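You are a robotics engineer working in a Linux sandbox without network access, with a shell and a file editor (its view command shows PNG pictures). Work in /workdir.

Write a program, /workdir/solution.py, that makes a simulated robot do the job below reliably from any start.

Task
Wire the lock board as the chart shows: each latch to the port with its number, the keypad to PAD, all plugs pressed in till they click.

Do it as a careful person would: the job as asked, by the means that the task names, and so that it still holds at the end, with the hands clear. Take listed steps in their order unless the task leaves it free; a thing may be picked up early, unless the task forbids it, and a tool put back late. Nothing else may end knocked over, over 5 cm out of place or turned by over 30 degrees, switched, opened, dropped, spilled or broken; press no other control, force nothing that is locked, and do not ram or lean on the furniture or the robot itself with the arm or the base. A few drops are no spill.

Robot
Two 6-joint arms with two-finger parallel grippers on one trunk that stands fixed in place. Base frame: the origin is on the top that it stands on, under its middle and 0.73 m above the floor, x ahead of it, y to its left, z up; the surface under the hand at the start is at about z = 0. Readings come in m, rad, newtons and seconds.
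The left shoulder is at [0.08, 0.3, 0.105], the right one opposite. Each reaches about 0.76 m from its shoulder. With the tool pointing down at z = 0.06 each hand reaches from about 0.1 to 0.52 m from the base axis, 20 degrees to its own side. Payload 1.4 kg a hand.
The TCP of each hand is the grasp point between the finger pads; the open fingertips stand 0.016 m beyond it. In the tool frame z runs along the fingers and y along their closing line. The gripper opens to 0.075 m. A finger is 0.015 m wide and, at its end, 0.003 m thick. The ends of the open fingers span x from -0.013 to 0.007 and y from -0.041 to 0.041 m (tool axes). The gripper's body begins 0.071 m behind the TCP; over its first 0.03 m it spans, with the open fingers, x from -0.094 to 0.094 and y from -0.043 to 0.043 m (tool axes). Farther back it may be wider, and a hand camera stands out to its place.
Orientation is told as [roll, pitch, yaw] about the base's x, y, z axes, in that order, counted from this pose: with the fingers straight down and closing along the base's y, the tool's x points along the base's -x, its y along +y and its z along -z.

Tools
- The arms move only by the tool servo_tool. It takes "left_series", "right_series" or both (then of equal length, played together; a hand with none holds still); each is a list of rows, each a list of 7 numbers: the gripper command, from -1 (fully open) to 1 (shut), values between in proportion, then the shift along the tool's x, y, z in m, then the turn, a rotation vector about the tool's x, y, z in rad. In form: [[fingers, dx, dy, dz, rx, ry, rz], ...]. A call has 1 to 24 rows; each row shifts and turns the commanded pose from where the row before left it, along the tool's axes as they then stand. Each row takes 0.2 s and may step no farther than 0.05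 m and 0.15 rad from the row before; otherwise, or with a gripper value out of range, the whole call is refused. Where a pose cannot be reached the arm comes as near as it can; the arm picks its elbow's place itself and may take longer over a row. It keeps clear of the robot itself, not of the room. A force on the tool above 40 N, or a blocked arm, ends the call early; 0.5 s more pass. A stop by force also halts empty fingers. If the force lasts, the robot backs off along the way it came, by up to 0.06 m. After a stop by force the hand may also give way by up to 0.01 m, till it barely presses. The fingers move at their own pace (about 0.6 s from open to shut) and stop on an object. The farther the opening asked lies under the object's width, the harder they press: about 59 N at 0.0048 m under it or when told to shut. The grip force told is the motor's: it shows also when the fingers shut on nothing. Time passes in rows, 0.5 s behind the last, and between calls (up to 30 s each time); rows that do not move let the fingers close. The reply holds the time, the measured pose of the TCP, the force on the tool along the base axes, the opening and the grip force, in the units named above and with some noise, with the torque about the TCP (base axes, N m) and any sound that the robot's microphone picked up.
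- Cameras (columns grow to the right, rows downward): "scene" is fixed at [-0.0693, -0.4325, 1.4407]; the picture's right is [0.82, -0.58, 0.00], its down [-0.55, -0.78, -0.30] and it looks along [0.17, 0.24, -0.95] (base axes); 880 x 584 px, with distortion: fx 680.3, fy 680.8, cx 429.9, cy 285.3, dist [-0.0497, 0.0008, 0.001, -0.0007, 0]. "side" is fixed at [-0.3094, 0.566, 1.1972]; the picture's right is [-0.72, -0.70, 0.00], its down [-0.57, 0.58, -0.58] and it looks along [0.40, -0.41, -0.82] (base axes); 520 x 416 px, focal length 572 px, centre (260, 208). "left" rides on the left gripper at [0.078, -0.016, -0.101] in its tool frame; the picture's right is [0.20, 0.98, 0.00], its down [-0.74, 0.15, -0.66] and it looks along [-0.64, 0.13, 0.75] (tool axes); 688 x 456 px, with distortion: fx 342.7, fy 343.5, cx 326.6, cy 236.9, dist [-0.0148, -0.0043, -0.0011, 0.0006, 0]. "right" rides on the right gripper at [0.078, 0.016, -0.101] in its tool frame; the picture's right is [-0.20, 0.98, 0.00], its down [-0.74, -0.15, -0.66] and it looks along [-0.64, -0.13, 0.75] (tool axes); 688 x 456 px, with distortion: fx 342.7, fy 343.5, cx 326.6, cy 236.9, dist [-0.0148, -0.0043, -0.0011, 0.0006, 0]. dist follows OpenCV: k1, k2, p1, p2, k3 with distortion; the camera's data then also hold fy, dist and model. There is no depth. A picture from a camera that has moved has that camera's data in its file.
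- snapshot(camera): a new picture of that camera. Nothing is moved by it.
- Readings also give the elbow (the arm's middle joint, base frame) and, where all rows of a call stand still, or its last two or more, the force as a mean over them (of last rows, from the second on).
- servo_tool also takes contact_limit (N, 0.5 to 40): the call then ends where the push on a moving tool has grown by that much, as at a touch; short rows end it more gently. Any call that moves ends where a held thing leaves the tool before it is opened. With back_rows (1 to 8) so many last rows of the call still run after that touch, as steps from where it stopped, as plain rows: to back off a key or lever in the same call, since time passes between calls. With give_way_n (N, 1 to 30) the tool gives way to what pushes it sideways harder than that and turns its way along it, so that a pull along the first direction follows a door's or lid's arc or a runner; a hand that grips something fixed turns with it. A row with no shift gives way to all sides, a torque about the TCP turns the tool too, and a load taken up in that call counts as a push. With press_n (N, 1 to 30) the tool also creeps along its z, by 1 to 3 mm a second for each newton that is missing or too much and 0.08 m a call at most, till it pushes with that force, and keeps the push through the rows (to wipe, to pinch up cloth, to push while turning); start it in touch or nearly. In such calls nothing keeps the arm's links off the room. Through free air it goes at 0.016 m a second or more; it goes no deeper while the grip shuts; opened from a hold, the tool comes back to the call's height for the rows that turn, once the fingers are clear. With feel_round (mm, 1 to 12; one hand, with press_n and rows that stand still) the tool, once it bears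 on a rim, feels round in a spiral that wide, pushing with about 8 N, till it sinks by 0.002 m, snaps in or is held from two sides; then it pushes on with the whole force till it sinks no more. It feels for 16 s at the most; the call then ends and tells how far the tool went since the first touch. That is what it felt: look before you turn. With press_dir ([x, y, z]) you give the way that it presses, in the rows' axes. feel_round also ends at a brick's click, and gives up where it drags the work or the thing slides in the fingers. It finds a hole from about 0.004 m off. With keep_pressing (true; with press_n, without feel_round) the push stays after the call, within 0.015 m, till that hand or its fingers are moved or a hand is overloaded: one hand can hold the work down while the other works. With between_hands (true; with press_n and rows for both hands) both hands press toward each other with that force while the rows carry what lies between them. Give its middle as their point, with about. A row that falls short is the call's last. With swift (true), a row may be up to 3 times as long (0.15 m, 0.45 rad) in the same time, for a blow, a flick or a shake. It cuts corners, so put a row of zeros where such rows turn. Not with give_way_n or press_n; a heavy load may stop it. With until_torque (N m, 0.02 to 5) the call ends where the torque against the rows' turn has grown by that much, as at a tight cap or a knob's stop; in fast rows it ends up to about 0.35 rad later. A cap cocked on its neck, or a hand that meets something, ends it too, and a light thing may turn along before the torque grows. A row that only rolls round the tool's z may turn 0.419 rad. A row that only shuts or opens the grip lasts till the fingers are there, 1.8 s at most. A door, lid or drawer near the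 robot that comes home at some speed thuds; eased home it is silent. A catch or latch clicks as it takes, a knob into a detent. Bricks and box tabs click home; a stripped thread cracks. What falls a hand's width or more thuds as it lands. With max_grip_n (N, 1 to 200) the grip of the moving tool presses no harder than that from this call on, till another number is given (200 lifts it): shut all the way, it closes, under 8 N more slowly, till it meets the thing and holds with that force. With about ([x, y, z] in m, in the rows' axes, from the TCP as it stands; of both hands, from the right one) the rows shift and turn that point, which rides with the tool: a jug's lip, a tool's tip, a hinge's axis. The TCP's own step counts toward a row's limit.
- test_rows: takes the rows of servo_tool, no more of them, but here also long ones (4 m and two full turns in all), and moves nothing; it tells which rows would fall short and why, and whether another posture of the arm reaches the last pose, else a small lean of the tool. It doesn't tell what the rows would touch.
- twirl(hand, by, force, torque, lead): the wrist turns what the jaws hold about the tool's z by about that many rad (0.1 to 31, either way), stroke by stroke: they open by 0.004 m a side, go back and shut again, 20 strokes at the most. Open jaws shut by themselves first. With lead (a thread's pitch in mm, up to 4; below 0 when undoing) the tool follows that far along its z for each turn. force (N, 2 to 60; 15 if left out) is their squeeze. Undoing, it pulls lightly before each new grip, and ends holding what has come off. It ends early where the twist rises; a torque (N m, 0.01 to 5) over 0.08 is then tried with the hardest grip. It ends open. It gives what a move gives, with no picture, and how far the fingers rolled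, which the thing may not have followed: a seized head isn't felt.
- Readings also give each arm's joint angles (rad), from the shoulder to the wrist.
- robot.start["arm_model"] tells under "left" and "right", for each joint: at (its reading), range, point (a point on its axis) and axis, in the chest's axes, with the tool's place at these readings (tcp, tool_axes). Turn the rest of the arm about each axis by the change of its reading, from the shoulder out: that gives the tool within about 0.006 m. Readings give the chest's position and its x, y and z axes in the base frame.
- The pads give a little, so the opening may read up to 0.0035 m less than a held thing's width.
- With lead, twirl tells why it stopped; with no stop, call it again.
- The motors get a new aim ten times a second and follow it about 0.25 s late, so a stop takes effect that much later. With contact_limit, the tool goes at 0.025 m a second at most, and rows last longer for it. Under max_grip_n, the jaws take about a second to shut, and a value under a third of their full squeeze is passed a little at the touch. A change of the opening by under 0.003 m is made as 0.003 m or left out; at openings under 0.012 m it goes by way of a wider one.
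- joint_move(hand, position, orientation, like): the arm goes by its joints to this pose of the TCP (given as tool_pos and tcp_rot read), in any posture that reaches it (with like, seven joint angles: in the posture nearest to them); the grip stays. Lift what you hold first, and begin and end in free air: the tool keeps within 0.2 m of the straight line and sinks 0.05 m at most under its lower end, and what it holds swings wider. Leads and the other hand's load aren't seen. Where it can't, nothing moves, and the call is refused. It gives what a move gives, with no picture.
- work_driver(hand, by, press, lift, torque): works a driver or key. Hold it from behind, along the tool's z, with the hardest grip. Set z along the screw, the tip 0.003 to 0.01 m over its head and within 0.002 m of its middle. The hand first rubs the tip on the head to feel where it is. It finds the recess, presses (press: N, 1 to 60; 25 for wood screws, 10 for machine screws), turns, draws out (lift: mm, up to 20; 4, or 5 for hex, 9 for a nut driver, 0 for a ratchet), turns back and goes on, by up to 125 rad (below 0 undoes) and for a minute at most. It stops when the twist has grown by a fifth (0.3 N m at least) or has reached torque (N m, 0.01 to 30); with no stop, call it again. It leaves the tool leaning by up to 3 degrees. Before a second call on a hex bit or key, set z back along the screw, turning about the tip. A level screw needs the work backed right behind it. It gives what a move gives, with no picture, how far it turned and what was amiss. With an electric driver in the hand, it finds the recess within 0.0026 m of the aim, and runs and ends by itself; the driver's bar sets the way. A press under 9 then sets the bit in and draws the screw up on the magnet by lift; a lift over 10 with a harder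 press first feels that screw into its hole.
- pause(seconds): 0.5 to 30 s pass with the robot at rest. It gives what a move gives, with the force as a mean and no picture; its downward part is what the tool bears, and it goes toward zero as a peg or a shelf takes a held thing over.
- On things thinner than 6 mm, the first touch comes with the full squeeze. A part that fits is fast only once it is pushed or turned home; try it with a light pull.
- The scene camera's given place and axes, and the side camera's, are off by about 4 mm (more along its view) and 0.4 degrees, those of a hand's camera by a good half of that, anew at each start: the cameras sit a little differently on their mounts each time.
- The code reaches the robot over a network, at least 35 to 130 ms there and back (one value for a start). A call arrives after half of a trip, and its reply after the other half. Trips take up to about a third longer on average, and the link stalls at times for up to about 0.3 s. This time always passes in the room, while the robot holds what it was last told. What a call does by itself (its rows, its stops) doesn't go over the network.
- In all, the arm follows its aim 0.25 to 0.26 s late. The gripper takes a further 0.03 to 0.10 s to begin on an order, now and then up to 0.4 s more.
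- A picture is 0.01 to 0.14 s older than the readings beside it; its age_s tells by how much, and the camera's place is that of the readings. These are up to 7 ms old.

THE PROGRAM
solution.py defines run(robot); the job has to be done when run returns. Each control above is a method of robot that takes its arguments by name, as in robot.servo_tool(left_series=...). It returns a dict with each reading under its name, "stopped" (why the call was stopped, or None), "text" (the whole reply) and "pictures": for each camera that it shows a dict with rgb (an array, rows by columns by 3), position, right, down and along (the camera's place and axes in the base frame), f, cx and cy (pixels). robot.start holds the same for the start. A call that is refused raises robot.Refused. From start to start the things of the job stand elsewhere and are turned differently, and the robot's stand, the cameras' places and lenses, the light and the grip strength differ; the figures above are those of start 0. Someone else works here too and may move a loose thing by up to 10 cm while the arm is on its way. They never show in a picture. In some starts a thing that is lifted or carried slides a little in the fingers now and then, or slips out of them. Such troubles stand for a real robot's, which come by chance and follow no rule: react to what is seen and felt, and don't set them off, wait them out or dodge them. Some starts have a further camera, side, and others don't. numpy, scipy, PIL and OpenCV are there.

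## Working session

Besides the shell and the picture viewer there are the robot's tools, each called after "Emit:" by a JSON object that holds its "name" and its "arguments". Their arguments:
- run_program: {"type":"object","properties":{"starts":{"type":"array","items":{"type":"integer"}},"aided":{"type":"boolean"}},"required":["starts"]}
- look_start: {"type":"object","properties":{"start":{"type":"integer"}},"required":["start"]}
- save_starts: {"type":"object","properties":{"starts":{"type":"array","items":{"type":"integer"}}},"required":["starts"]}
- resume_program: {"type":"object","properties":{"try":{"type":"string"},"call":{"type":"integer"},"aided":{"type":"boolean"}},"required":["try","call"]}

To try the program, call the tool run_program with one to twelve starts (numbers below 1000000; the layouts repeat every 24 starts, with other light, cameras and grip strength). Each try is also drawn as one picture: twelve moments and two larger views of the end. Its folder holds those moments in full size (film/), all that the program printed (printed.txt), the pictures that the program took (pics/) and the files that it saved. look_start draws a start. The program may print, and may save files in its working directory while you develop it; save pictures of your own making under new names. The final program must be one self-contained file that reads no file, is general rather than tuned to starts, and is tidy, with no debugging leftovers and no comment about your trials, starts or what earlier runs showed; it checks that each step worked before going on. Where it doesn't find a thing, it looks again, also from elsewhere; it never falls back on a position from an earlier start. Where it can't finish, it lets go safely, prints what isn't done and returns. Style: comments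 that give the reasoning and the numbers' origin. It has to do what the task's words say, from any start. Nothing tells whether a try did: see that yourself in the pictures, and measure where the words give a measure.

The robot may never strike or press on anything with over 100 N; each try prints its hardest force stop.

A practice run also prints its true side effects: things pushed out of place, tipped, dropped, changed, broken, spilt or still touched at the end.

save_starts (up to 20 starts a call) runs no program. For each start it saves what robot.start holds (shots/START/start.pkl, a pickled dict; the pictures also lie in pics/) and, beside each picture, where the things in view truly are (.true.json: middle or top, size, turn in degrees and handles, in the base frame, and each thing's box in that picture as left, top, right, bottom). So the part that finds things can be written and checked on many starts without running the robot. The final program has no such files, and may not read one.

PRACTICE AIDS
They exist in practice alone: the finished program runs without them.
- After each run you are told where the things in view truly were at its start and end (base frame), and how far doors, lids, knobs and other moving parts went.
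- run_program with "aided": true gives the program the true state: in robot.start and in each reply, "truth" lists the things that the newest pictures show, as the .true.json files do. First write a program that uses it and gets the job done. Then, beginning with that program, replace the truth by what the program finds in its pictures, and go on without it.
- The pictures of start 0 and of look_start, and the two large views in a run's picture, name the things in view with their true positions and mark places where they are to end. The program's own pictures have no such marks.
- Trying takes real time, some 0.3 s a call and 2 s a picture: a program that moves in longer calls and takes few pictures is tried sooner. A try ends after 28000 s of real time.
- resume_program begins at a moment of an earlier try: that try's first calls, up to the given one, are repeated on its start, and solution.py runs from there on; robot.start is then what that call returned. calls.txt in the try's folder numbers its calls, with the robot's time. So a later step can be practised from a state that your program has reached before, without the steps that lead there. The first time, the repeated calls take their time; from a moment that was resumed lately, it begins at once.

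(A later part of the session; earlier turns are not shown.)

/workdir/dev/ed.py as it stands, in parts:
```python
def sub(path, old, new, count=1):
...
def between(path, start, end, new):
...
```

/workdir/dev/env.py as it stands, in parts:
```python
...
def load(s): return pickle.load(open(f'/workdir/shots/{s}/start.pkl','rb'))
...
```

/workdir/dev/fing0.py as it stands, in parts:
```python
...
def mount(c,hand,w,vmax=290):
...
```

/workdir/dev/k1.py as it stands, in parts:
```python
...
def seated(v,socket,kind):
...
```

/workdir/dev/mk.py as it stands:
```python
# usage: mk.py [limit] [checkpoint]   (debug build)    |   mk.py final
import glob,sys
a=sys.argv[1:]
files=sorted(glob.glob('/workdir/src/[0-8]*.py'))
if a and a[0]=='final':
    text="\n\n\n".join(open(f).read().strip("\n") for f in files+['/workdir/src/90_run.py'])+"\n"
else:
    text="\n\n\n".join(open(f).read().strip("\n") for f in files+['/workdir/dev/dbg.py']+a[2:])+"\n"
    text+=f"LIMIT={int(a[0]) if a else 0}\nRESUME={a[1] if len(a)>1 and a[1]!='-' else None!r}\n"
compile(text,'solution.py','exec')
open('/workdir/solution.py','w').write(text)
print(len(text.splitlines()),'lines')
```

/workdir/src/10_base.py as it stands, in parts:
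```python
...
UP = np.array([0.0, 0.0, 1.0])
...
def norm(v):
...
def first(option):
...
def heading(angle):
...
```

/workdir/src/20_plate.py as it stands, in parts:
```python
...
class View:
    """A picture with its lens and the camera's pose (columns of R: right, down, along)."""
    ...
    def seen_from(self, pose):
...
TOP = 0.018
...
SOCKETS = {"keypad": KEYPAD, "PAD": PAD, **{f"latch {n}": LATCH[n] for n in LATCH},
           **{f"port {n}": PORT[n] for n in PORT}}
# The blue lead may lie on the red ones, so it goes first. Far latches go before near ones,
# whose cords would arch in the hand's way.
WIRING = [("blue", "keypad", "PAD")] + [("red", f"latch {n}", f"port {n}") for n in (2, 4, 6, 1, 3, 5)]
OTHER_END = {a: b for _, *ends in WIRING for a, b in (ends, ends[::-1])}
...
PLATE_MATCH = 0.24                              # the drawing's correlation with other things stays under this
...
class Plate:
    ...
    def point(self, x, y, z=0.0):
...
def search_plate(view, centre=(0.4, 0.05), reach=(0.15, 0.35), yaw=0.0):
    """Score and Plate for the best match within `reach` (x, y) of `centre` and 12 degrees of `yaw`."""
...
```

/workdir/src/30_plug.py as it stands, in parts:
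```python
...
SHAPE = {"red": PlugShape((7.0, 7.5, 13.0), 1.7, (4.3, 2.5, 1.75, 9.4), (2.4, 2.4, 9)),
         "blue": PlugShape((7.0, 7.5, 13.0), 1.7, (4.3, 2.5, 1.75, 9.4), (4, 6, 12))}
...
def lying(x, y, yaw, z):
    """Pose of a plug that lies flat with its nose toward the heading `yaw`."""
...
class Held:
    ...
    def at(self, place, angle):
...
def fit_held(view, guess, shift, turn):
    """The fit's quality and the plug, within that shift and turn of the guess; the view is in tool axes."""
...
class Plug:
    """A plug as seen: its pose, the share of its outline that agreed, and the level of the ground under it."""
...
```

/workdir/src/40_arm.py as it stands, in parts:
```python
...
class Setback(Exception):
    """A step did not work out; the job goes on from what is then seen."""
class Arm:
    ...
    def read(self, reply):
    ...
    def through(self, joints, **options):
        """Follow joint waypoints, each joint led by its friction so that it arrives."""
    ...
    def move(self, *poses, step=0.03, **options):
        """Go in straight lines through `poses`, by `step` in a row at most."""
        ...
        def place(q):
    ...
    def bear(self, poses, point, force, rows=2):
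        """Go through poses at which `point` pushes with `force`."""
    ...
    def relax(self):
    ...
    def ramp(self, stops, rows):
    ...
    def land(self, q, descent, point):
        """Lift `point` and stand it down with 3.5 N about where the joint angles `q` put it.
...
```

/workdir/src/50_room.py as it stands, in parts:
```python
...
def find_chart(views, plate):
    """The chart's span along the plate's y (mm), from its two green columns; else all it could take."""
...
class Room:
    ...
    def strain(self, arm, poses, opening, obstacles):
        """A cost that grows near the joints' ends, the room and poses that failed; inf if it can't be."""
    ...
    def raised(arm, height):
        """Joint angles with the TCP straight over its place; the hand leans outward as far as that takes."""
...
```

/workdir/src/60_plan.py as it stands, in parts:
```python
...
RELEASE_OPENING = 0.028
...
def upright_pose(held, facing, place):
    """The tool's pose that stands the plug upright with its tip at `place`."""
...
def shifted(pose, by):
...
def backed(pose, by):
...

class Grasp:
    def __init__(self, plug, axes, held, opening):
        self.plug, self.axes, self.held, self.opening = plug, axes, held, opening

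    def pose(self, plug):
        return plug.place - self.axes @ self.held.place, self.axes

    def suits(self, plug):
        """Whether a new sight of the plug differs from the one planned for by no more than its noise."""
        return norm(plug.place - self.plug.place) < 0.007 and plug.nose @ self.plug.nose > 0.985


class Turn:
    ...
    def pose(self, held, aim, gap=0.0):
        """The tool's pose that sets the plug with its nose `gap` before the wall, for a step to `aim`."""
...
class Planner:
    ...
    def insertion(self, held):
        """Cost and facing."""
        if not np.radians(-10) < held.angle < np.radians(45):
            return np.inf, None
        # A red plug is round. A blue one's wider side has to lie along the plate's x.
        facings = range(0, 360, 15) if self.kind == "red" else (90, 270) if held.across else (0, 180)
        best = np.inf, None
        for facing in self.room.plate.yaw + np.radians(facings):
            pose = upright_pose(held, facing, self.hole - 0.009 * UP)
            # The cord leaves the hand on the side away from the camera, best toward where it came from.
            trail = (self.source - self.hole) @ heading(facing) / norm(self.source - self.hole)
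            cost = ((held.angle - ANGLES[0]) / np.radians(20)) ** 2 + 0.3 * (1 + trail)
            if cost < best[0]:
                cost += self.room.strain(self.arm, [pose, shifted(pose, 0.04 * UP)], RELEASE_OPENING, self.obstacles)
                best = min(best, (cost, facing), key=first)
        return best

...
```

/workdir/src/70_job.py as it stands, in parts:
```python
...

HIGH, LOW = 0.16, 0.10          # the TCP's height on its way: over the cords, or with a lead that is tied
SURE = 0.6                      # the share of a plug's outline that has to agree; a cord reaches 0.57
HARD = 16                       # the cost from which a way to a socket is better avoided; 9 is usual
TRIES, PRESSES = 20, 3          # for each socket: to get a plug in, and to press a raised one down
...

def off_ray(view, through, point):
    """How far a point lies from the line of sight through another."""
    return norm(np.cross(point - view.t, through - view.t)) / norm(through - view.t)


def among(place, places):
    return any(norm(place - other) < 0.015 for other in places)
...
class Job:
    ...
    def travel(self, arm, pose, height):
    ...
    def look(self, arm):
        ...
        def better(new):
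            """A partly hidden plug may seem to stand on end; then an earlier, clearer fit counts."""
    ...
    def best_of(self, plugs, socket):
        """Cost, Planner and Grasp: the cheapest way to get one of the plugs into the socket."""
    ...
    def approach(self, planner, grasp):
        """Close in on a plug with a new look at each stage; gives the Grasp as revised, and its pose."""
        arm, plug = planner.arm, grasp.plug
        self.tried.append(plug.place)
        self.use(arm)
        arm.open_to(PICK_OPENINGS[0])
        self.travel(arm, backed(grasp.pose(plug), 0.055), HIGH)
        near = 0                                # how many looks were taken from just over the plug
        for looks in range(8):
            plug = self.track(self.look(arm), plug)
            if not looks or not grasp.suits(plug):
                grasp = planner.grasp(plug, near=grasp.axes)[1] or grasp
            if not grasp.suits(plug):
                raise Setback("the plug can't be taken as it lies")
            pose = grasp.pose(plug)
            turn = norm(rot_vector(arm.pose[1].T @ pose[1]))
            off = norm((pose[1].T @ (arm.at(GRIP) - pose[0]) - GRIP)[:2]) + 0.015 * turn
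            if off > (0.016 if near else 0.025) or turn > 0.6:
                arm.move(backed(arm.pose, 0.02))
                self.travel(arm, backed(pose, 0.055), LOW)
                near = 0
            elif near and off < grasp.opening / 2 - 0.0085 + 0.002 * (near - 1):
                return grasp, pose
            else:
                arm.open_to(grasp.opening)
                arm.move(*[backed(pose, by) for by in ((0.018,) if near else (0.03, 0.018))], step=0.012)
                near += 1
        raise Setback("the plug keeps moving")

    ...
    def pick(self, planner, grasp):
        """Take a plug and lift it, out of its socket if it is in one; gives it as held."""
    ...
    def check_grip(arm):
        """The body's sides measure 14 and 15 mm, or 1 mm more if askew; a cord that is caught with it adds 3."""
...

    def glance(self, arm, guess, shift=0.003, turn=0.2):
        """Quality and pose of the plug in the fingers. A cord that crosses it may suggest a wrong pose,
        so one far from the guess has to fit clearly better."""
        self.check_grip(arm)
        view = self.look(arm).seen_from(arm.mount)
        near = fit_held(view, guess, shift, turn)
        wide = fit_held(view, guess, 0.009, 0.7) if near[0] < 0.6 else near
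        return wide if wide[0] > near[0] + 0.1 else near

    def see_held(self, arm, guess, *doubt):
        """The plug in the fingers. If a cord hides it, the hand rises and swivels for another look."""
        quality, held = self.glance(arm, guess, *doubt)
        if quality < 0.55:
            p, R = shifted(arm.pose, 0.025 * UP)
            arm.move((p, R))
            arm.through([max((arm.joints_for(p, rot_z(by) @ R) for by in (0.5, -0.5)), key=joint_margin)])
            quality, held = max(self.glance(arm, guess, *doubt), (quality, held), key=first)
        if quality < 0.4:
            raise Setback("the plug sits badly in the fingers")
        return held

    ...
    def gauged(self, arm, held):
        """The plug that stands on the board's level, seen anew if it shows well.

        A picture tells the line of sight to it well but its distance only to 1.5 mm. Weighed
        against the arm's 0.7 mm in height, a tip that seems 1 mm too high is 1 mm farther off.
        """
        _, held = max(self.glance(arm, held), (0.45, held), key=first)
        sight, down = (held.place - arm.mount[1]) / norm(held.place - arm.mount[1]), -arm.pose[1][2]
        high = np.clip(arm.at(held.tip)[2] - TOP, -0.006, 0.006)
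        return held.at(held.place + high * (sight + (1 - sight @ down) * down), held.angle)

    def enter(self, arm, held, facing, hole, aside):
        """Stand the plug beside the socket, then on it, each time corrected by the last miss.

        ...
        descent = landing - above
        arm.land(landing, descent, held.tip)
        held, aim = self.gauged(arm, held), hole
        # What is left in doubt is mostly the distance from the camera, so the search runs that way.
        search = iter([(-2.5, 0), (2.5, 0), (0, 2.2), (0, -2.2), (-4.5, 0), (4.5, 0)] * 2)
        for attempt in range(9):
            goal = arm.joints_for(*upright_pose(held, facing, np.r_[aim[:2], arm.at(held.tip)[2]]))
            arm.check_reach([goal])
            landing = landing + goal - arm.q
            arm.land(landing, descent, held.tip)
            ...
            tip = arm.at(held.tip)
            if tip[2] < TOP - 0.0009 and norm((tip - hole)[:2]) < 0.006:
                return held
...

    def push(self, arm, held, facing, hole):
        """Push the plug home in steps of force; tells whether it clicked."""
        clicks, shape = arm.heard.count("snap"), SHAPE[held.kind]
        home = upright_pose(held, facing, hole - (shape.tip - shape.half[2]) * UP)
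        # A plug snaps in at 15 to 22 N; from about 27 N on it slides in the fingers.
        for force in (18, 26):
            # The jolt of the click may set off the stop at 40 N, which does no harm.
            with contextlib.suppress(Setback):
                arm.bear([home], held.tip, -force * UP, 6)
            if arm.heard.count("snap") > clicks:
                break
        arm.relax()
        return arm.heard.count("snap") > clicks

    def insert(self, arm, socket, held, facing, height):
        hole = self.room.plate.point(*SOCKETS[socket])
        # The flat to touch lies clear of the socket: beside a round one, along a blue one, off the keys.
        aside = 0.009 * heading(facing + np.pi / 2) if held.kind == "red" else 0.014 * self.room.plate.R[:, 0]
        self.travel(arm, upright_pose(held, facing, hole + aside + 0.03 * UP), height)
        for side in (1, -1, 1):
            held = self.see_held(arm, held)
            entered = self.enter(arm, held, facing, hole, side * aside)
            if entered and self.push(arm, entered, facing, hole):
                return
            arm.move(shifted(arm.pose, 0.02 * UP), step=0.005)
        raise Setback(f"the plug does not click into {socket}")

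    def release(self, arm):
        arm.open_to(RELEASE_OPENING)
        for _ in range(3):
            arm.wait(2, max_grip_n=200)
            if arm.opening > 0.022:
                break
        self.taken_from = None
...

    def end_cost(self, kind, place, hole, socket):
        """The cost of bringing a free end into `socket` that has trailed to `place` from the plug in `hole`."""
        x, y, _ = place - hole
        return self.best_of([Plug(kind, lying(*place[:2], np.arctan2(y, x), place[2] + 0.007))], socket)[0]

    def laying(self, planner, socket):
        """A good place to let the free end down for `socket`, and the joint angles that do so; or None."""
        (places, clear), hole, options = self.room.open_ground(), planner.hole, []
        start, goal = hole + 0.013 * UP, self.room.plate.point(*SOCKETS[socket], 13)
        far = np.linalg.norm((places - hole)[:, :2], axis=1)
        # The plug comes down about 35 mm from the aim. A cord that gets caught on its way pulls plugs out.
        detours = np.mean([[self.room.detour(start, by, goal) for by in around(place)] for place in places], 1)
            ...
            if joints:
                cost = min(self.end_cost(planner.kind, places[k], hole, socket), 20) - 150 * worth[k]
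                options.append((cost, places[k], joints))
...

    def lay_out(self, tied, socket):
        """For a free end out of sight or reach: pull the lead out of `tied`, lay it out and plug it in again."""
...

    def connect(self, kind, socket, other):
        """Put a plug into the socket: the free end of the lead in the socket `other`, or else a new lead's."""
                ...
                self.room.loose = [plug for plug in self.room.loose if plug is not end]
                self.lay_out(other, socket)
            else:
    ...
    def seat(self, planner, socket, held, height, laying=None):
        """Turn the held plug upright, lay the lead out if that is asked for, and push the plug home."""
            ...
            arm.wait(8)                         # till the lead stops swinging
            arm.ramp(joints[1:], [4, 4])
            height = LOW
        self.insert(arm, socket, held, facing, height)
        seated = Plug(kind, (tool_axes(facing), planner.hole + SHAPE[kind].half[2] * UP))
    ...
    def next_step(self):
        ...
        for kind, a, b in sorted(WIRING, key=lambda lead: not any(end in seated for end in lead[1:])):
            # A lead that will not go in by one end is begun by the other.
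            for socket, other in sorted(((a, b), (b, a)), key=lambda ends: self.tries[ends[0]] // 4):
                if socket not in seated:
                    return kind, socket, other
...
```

```bash
cd /workdir; cp -r src bak/src_044; cat dev/ed.py; cat > dev/e.py <<'EOF'
from ed import *
J = 'src/70_job.py'; P = 'src/60_plan.py'
sub('src/20_plate.py', '''# The blue lead may lie on the red ones, so it goes first. Far latches go before near ones,
# whose cords would arch in the hand's way.
WIRING = [("blue", "keypad", "PAD")] + [("red", f"latch {n}", f"port {n}") for n in (2, 4, 6, 1, 3, 5)]''',
'''# The blue lead may lie on the red ones, so it goes first. Leads 2 and 5 have the least cord to
# spare, so each goes first on its side, while there is nothing in its way to catch on.
WIRING = [("blue", "keypad", "PAD")] + [("red", f"latch {n}", f"port {n}") for n in (2, 4, 6, 5, 3, 1)]''')
sub(J, '''HIGH, LOW = 0.16, 0.10          # the TCP's height on its way: over the cords, or with a lead that is tied
''', '''HIGH, LOW = 0.16, 0.10          # the TCP's height on its way: over the cords, or with a lead that is tied
ACROSS = 0.135                  # and with a plug to the board: the wired cords arch up to 0.085 m
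''')
sub(J, '''def off_ray(view, through, point):
    """How far a point lies from the line of sight through another."""
    return norm(np.cross(point - view.t, through - view.t)) / norm(through - view.t)


''', '')
sub(P, '''class Grasp:
''', '''def off_ray(eye, through, point):
    """How far a point lies from the line of sight through another."""
    return norm(np.cross(point - eye, through - eye)) / norm(through - eye)


class Grasp:
''')
s = open('../' + J).read().replace('off_ray(view, ', 'off_ray(view.t, '); open('../' + J, 'w').write(s)
sub(P, '''            if cost < best[0]:
                cost += self.room.strain(self.arm, [pose, shifted(pose, 0.04 * UP)], RELEASE_OPENING, self.obstacles)
''', '''            # The cord that rises from a plug next door may hide this one from the camera.
            camera = pose[0] + pose[1] @ self.arm.mount[1]
            cost += sum(2 * np.exp(-(off_ray(camera, self.hole, other.place + 0.035 * UP) / 0.016) ** 2)
                        for other in self.room.seated.values() if 0.02 < norm(other.place - self.hole) < 0.1)
            if cost < best[0]:
                cost += self.room.strain(self.arm, [pose, shifted(pose, 0.04 * UP)], RELEASE_OPENING, self.obstacles)
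''')
between(J, '''    def glance(self, arm''', '''    def see_held(''', '''    def look_in_hand(self, arm):
        self.check_grip(arm)
        return self.look(arm).seen_from(arm.mount)

    def glance(self, arm, guess, shift=0.003, turn=0.2):
        """Quality and pose of the plug in the fingers. A cord that crosses it may suggest a wrong pose,
        so one far from the guess has to fit clearly better."""
        view = self.look_in_hand(arm)
        near = fit_held(view, guess, shift, turn)
        wide = fit_held(view, guess, 0.009, 0.7) if near[0] < 0.6 else near
        return wide if wide[0] > near[0] + 0.1 else near

''')
sub(J, '''max(self.glance(arm, held), (0.45, held), key=first)''', '''max(fit_held(self.look_in_hand(arm), held, 0.003, 0.2), (0.45, held), key=first)''')
sub(J, '''        arm.land(landing, descent, held.tip)
        held, aim = self.gauged(arm, held), hole
''', '''        arm.land(landing, descent, held.tip)
        if "snap" in arm.heard:
            return held
        # The joints' play accounts for a miss of 7 mm at most; beyond that a cord holds the hand back.
        if norm((arm.at(held.tip) - hole - aside)[:2]) > 0.012:
            return None
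        held, aim = self.gauged(arm, held), hole
''')
sub(J, '''            if tip[2] < TOP - 0.0009 and norm((tip - hole)[:2]) < 0.006:''', '''            if "snap" in arm.heard or tip[2] < TOP - 0.0009 and norm((tip - hole)[:2]) < 0.006:''')
between(J, '''    def push(self, arm''', '''    def release(''', '''    def push(self, arm, held, facing, hole):
        """Push the plug home in steps of force; tells whether it has clicked."""
        shape = SHAPE[held.kind]
        home = upright_pose(held, facing, hole - (shape.tip - shape.half[2]) * UP)
        # A plug snaps in at 15 to 22 N; from about 27 N on it slides in the fingers.
        for force in (18, 26):
            # The jolt of the click may set off the stop at 40 N, which does no harm.
            with contextlib.suppress(Setback):
                arm.bear([home], held.tip, -force * UP, 6)
            if "snap" in arm.heard:
                break
        arm.relax()
        return "snap" in arm.heard

    def insert(self, arm, socket, held, facing):
        hole = self.room.plate.point(*SOCKETS[socket])
        # The flat to touch lies clear of the socket: beside a round one, along a blue one, off the keys.
        aside = 0.009 * heading(facing + np.pi / 2) if held.kind == "red" else 0.014 * self.room.plate.R[:, 0]
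        for side in (1, -1, 1):
            self.travel(arm, upright_pose(held, facing, hole + side * aside + 0.03 * UP), ACROSS)
            held = self.see_held(arm, held)
            if not np.radians(-15) < held.angle < np.radians(50):
                raise Setback("the plug has turned in the fingers")
            arm.heard = arm.heard.replace("snap", "")
            entered = self.enter(arm, held, facing, hole, side * aside)
            if entered and self.push(arm, entered, facing, hole):
                return
            # Straight up, and high enough for the cord to slip off a plug that it may have caught.
            arm.move(shifted(arm.pose, 0.02 * UP), step=0.005)
            arm.through([self.room.raised(arm, 0.115)])
        raise Setback(f"the plug does not click into {socket}")

''')
between(J, '''    def end_cost(self''', '''    def laying(''', '''    def end_cost(self, kind, place, hole, socket):
        """The cost to expect of bringing a free end into `socket` that is let down at `place` from `hole`.

        The plug falls over to the left or right of the cord's line, by about 45 degrees and 25 mm.
        """
        way = np.arctan2(*(place - hole)[1::-1])
        falls = [lying(*(place + side * 0.025 * heading(way + np.pi / 2))[:2], way + side * np.pi / 4, place[2] + 0.007)
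                 for side in (1, -1)]
        return np.mean([min(self.best_of([Plug(kind, pose)], socket)[0], 20) for pose in falls])

''')
sub(J, '''cost = min(self.end_cost(planner.kind, places[k], hole, socket), 20) - 150 * worth[k]''', '''cost = self.end_cost(planner.kind, places[k], hole, socket) - 150 * worth[k]''')
between(J, '''    def lay_out(self''', '''    def connect(''', '''    def lay_out(self, tied):
        """For a free end out of sight or reach: pull the lead out of `tied`, and begin it anew."""
        _, socket, other = next(lead for lead in WIRING if tied in lead)
        _, planner, grasp = self.best_of([self.room.seated[tied]], socket)
        laying = planner and self.laying(planner, other)
        if not laying:
            raise Setback(f"the lead in {tied} can't be laid out")
        self.seat(planner, socket, self.pick(planner, grasp), LOW, laying)

''')
sub(J, '''self.lay_out(other, socket)''', '''self.lay_out(other)''')
sub(J, '''            arm.ramp(joints[1:], [4, 4])
            height = LOW
        self.insert(arm, socket, held, facing, height)''', '''            arm.ramp(joints[1:], [4, 4])
        self.insert(arm, socket, held, facing)''')
sub(J, '''            self.travel(arm, backed(pose, 0.055), LOW)
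            arm.move(backed(pose, 0.02))''', '''            arm.through([self.room.raised(arm, LOW)])
            self.travel(arm, backed(pose, 0.055), ACROSS)
            arm.move(backed(pose, 0.02))''')
sub(J, '''            # A lead that will not go in by one end is begun by the other.
            for socket, other in sorted(((a, b), (b, a)), key=lambda ends: self.tries[ends[0]] // 4):
''', '''            for socket, other in (a, b), (b, a):
''')
EOF
cd dev && python3 e.py; cd ..; python3 dev/mk.py 0; python3 dev/lint.py; grep -n "def lying" -A8 src/30_plug.py
```

```text
def sub(path, old, new, count=1):
    p='/workdir/'+path; s=open(p).read()
    assert s.count(old)>=1, (path, old[:60])
    assert count!=1 or s.count(old)==1, ('many', path, old[:60])
    open(p,'w').write(s.replace(old,new))
def between(path, start, end, new):
    p='/workdir/'+path; s=open(p).read()
    i=s.index(start); j=s.index(end,i) if end else len(s)
    open(p,'w').write(s[:i]+new+s[j:])
2442 lines
35:def lying(x, y, yaw, z):
36-    """Pose of a plug that lies flat with its nose toward the heading `yaw`."""
37-    nose = heading(yaw)
38-    return np.array([UP, np.cross(nose, UP), nose]).T, np.array([x, y, z])
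39-
40-
41-def placed(points, pose):
42-    return points @ pose[0].T + pose[1]
43-
```

```bash
cd /workdir; cat dev/survey.py; ls shots | wc -l; cat dev/mk.py; cat dev/leads.py
```

```text
from env import *
rows=[]
for s in sorted(int(x) for x in os.listdir('/workdir/shots')) if (os:=__import__('os')) else []:
    st=load(s)
    for cam in ('scene','left','right'):
        v=View(st['pictures'][cam]); b=v.balanced(); im=cv2.GaussianBlur(v.rgb.astype(np.float32),(0,0),.6)
        cast=np.median((im/np.maximum(b,1e-3)).reshape(-1,3)[::97],0)
        g=v.rgb.astype(np.float32).mean(2)
        hp=g-cv2.GaussianBlur(g,(0,0),1.5); noise=np.median(np.abs(hp))*1.48
        # sharpness: ratio of strongest gradients at fine and coarse scale
        g1=cv2.GaussianBlur(g,(0,0),.5); g2=cv2.GaussianBlur(g,(0,0),2)
        m1=np.hypot(cv2.Sobel(g1,-1,1,0),cv2.Sobel(g1,-1,0,1)); m2=np.hypot(cv2.Sobel(g2,-1,1,0),cv2.Sobel(g2,-1,0,1))
        k=m2>np.percentile(m2,99); sharp=np.percentile(m1[k]/m2[k],85)
        rows.append((s,cam,cast[0]-cast[2],cast[1],np.median(g),noise,noise/np.median(g)*100,sharp,(g>250).mean()*100))
pickle.dump(rows,open('survey.pkl','wb'))
for cam in ('scene','left','right'):
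    R=[r for r in rows if r[1]==cam]
    for k,name in enumerate(('r-b','g','level','noise','rel','sharp','clip'),2):
        R.sort(key=lambda r:r[k])
        print(cam,name,'low',' '.join(f'{r[0]}:{r[k]:.2f}' for r in R[:4]),'| med %.2f |'%R[len(R)//2][k],' '.join(f'{r[0]}:{r[k]:.2f}' for r in R[-4:]))
144
# usage: mk.py [limit] [checkpoint]   (debug build)    |   mk.py final
import glob,sys
a=sys.argv[1:]
files=sorted(glob.glob('/workdir/src/[0-8]*.py'))
if a and a[0]=='final':
    text="\n\n\n".join(open(f).read().strip("\n") for f in files+['/workdir/src/90_run.py'])+"\n"
else:
    text="\n\n\n".join(open(f).read().strip("\n") for f in files+['/workdir/dev/dbg.py']+a[2:])+"\n"
    text+=f"LIMIT={int(a[0]) if a else 0}\nRESUME={a[1] if len(a)>1 and a[1]!='-' else None!r}\n"
compile(text,'solution.py','exec')
open('/workdir/solution.py','w').write(text)
print(len(text.splitlines()),'lines')
# one line per lead with trouble: sequence of events
import re,glob,sys,collections
tot=collections.Counter()
for f in sorted(sum([glob.glob(f'/workdir/runs/{a}*/log.txt') for a in sys.argv[1:]],[])):
    ev=collections.defaultdict(list); call={}
    for b in re.split(r'(?m)^(?=.*=== CONNECT)',open(f).read())[1:]:
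        m=re.match(r'\[ *(\d+) .*=== CONNECT (red|blue) (latch \d|port \d|PAD|keypad) ',b)
        if not m: continue
        k=m[3][-1] if m[2]=='red' else 'b'; call.setdefault(k,m[1])
        e=re.search(r'  END [rb]\[ *(\S+) +(\S+) ',b); s=''
        if 'END None' in b: s='None'
        elif e: s=f'({float(e[1]):.0f},{float(e[2]):.0f})'
        if 'LAYOUT' in b:
            c=re.search(r'best of 1: (\S+)',b); s+='LO'+(f'[{c[1]}]' if e and c else '')
        elif 'LAYING [' in b: s+='L'
        l=re.search(r'LAYING \[ *(\S+) +(\S+) ',b)
        if l: s+=f'>{float(l[1]):.0f},{float(l[2]):.0f}'
        if b.count('pop')>('LAYOUT' in b): s+='POP'
        r=re.search(r'RECOVER.*Setback: (.*)',b)
        if r:
            t=r[1]; s+='!'+next((n for n,w in (('grip','hold no'),('gone','no longer'),('click','click'),('asheld','as it is held'),('aslies','as it lies'),('left','left the tool'),('force','force on'),('reach','reach'),('sits','sits badly'),('holds','holds the')) if w in t),t)
            tot[s.split('!')[1]]+=1
        ev[k].append(s or '.')
    for k,v in ev.items():
        tot['leads']+=1; tot['first L' if v[0].startswith('L') else 'first drag']+=1
        if len(v)>2 or "POP" in "".join(v):
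            tot['trouble L' if v[0].startswith('L') else 'trouble drag']+=1
            print(f[14:25].replace('_start','/'),k,call[k],' '.join(v)[:600])
print(tot)
```

```bash
cd /workdir; cat dev/env.py; cat > dev/platechk.py <<'EOF'
from env import *
import json
for s in range(2000,2100):
    st=load(s); v=View(st['pictures']['scene']); sc,p=search_plate(v)
    sc2=search_plate(View(st['pictures']['side']))[0] if sc<PLATE_MATCH and 'side' in st['pictures'] else 0
    print(s,s%24,f'{sc:.2f} {sc2:.2f}',np.round(p.origin*1000),round(np.degrees(p.yaw),1),np.round(find_chart([v],p)),flush=True)
EOF
cd dev; (nice -n 19 python3 platechk.py > platechk.txt 2>&1 &)
```

```text
import glob,json,pickle,time,sys
for _f in sorted(glob.glob('/workdir/src/[0-8]*.py')): exec(compile(open(_f).read(),_f,'exec'))
np.set_printoptions(precision=4,suppress=True,linewidth=200)
from grid import grid
def load(s): return pickle.load(open(f'/workdir/shots/{s}/start.pkl','rb'))
def loadview(f):
    c=json.load(open(f[:-4]+'.json')); c['rgb']=cv2.imread(f)[:,:,::-1].copy(); return View(c)
def drawplug(view,kind,pose,im,k=1,o=(0,0)):
    s=SHAPE[kind]
    for P,col in((s.body,(0,255,0)),(s.sleeve,(255,255,0)),(s.nose,(0,255,255))):
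        cv2.polylines(im,[(((outline_of(view,P,pose)-o+.5)*k-.5)*8).astype(np.int32)],True,col,1,cv2.LINE_AA,3)
def loadkept(f):
    d=pickle.load(open(f,'rb')); v=View.__new__(View)
    v.rgb,v.K,v.dist,v.R,v.t=d['rgb'],d['K'],d['dist'],d['R'],d['t']; v.free=d['free'].astype(np.float32); v.f=v.K[0,0]; v.cues={}; v.extra=d['extra']
    return v
def logshow(rgb):
    g=np.log(rgb[...,::-1].astype(np.float32)+4)-np.log(4); return np.clip(g/np.log(55)*255,0,255).astype(np.uint8)
D=np.degrees; Rd=np.radians
def scatter(x,y,title='',lim=None,size=(420,300),cols=None):
    im=np.full((size[1],size[0],3),255,np.uint8)
    x0,x1,y0,y1=lim or (min(x),max(x),min(y),max(y))
    P=lambda a,b:(int((a-x0)/(x1-x0)*size[0]),int((y1-b)/(y1-y0)*size[1]))
    st=lambda r:10**np.floor(np.log10(r/2.01))/2*(1 if r/10**np.floor(np.log10(r/2.01))<8 else 2)
    for a in np.arange(np.ceil(x0/st(x1-x0)),x1/st(x1-x0))*st(x1-x0): cv2.line(im,P(a,y0),P(a,y1),(150,)*3 if abs(a)<1e-9 else (225,)*3); cv2.putText(im,f'{a:g}',(P(a,0)[0]+1,size[1]-3),0,.35,(0,0,0))
    for b in np.arange(np.ceil(y0/st(y1-y0)),y1/st(y1-y0))*st(y1-y0): cv2.line(im,P(x0,b),P(x1,b),(150,)*3 if abs(b)<1e-9 else (225,)*3); cv2.putText(im,f'{b:g}',(2,P(0,b)[1]-2),0,.35,(0,0,0))
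    for i,(a,b) in enumerate(zip(x,y)): cv2.circle(im,P(a,b),2,cols[i] if cols else (200,0,0),-1)
    cv2.putText(im,title,(40,15),0,.5,(0,0,200)); cv2.rectangle(im,(0,0),(size[0]-1,size[1]-1),(0,0,0)); return im
```

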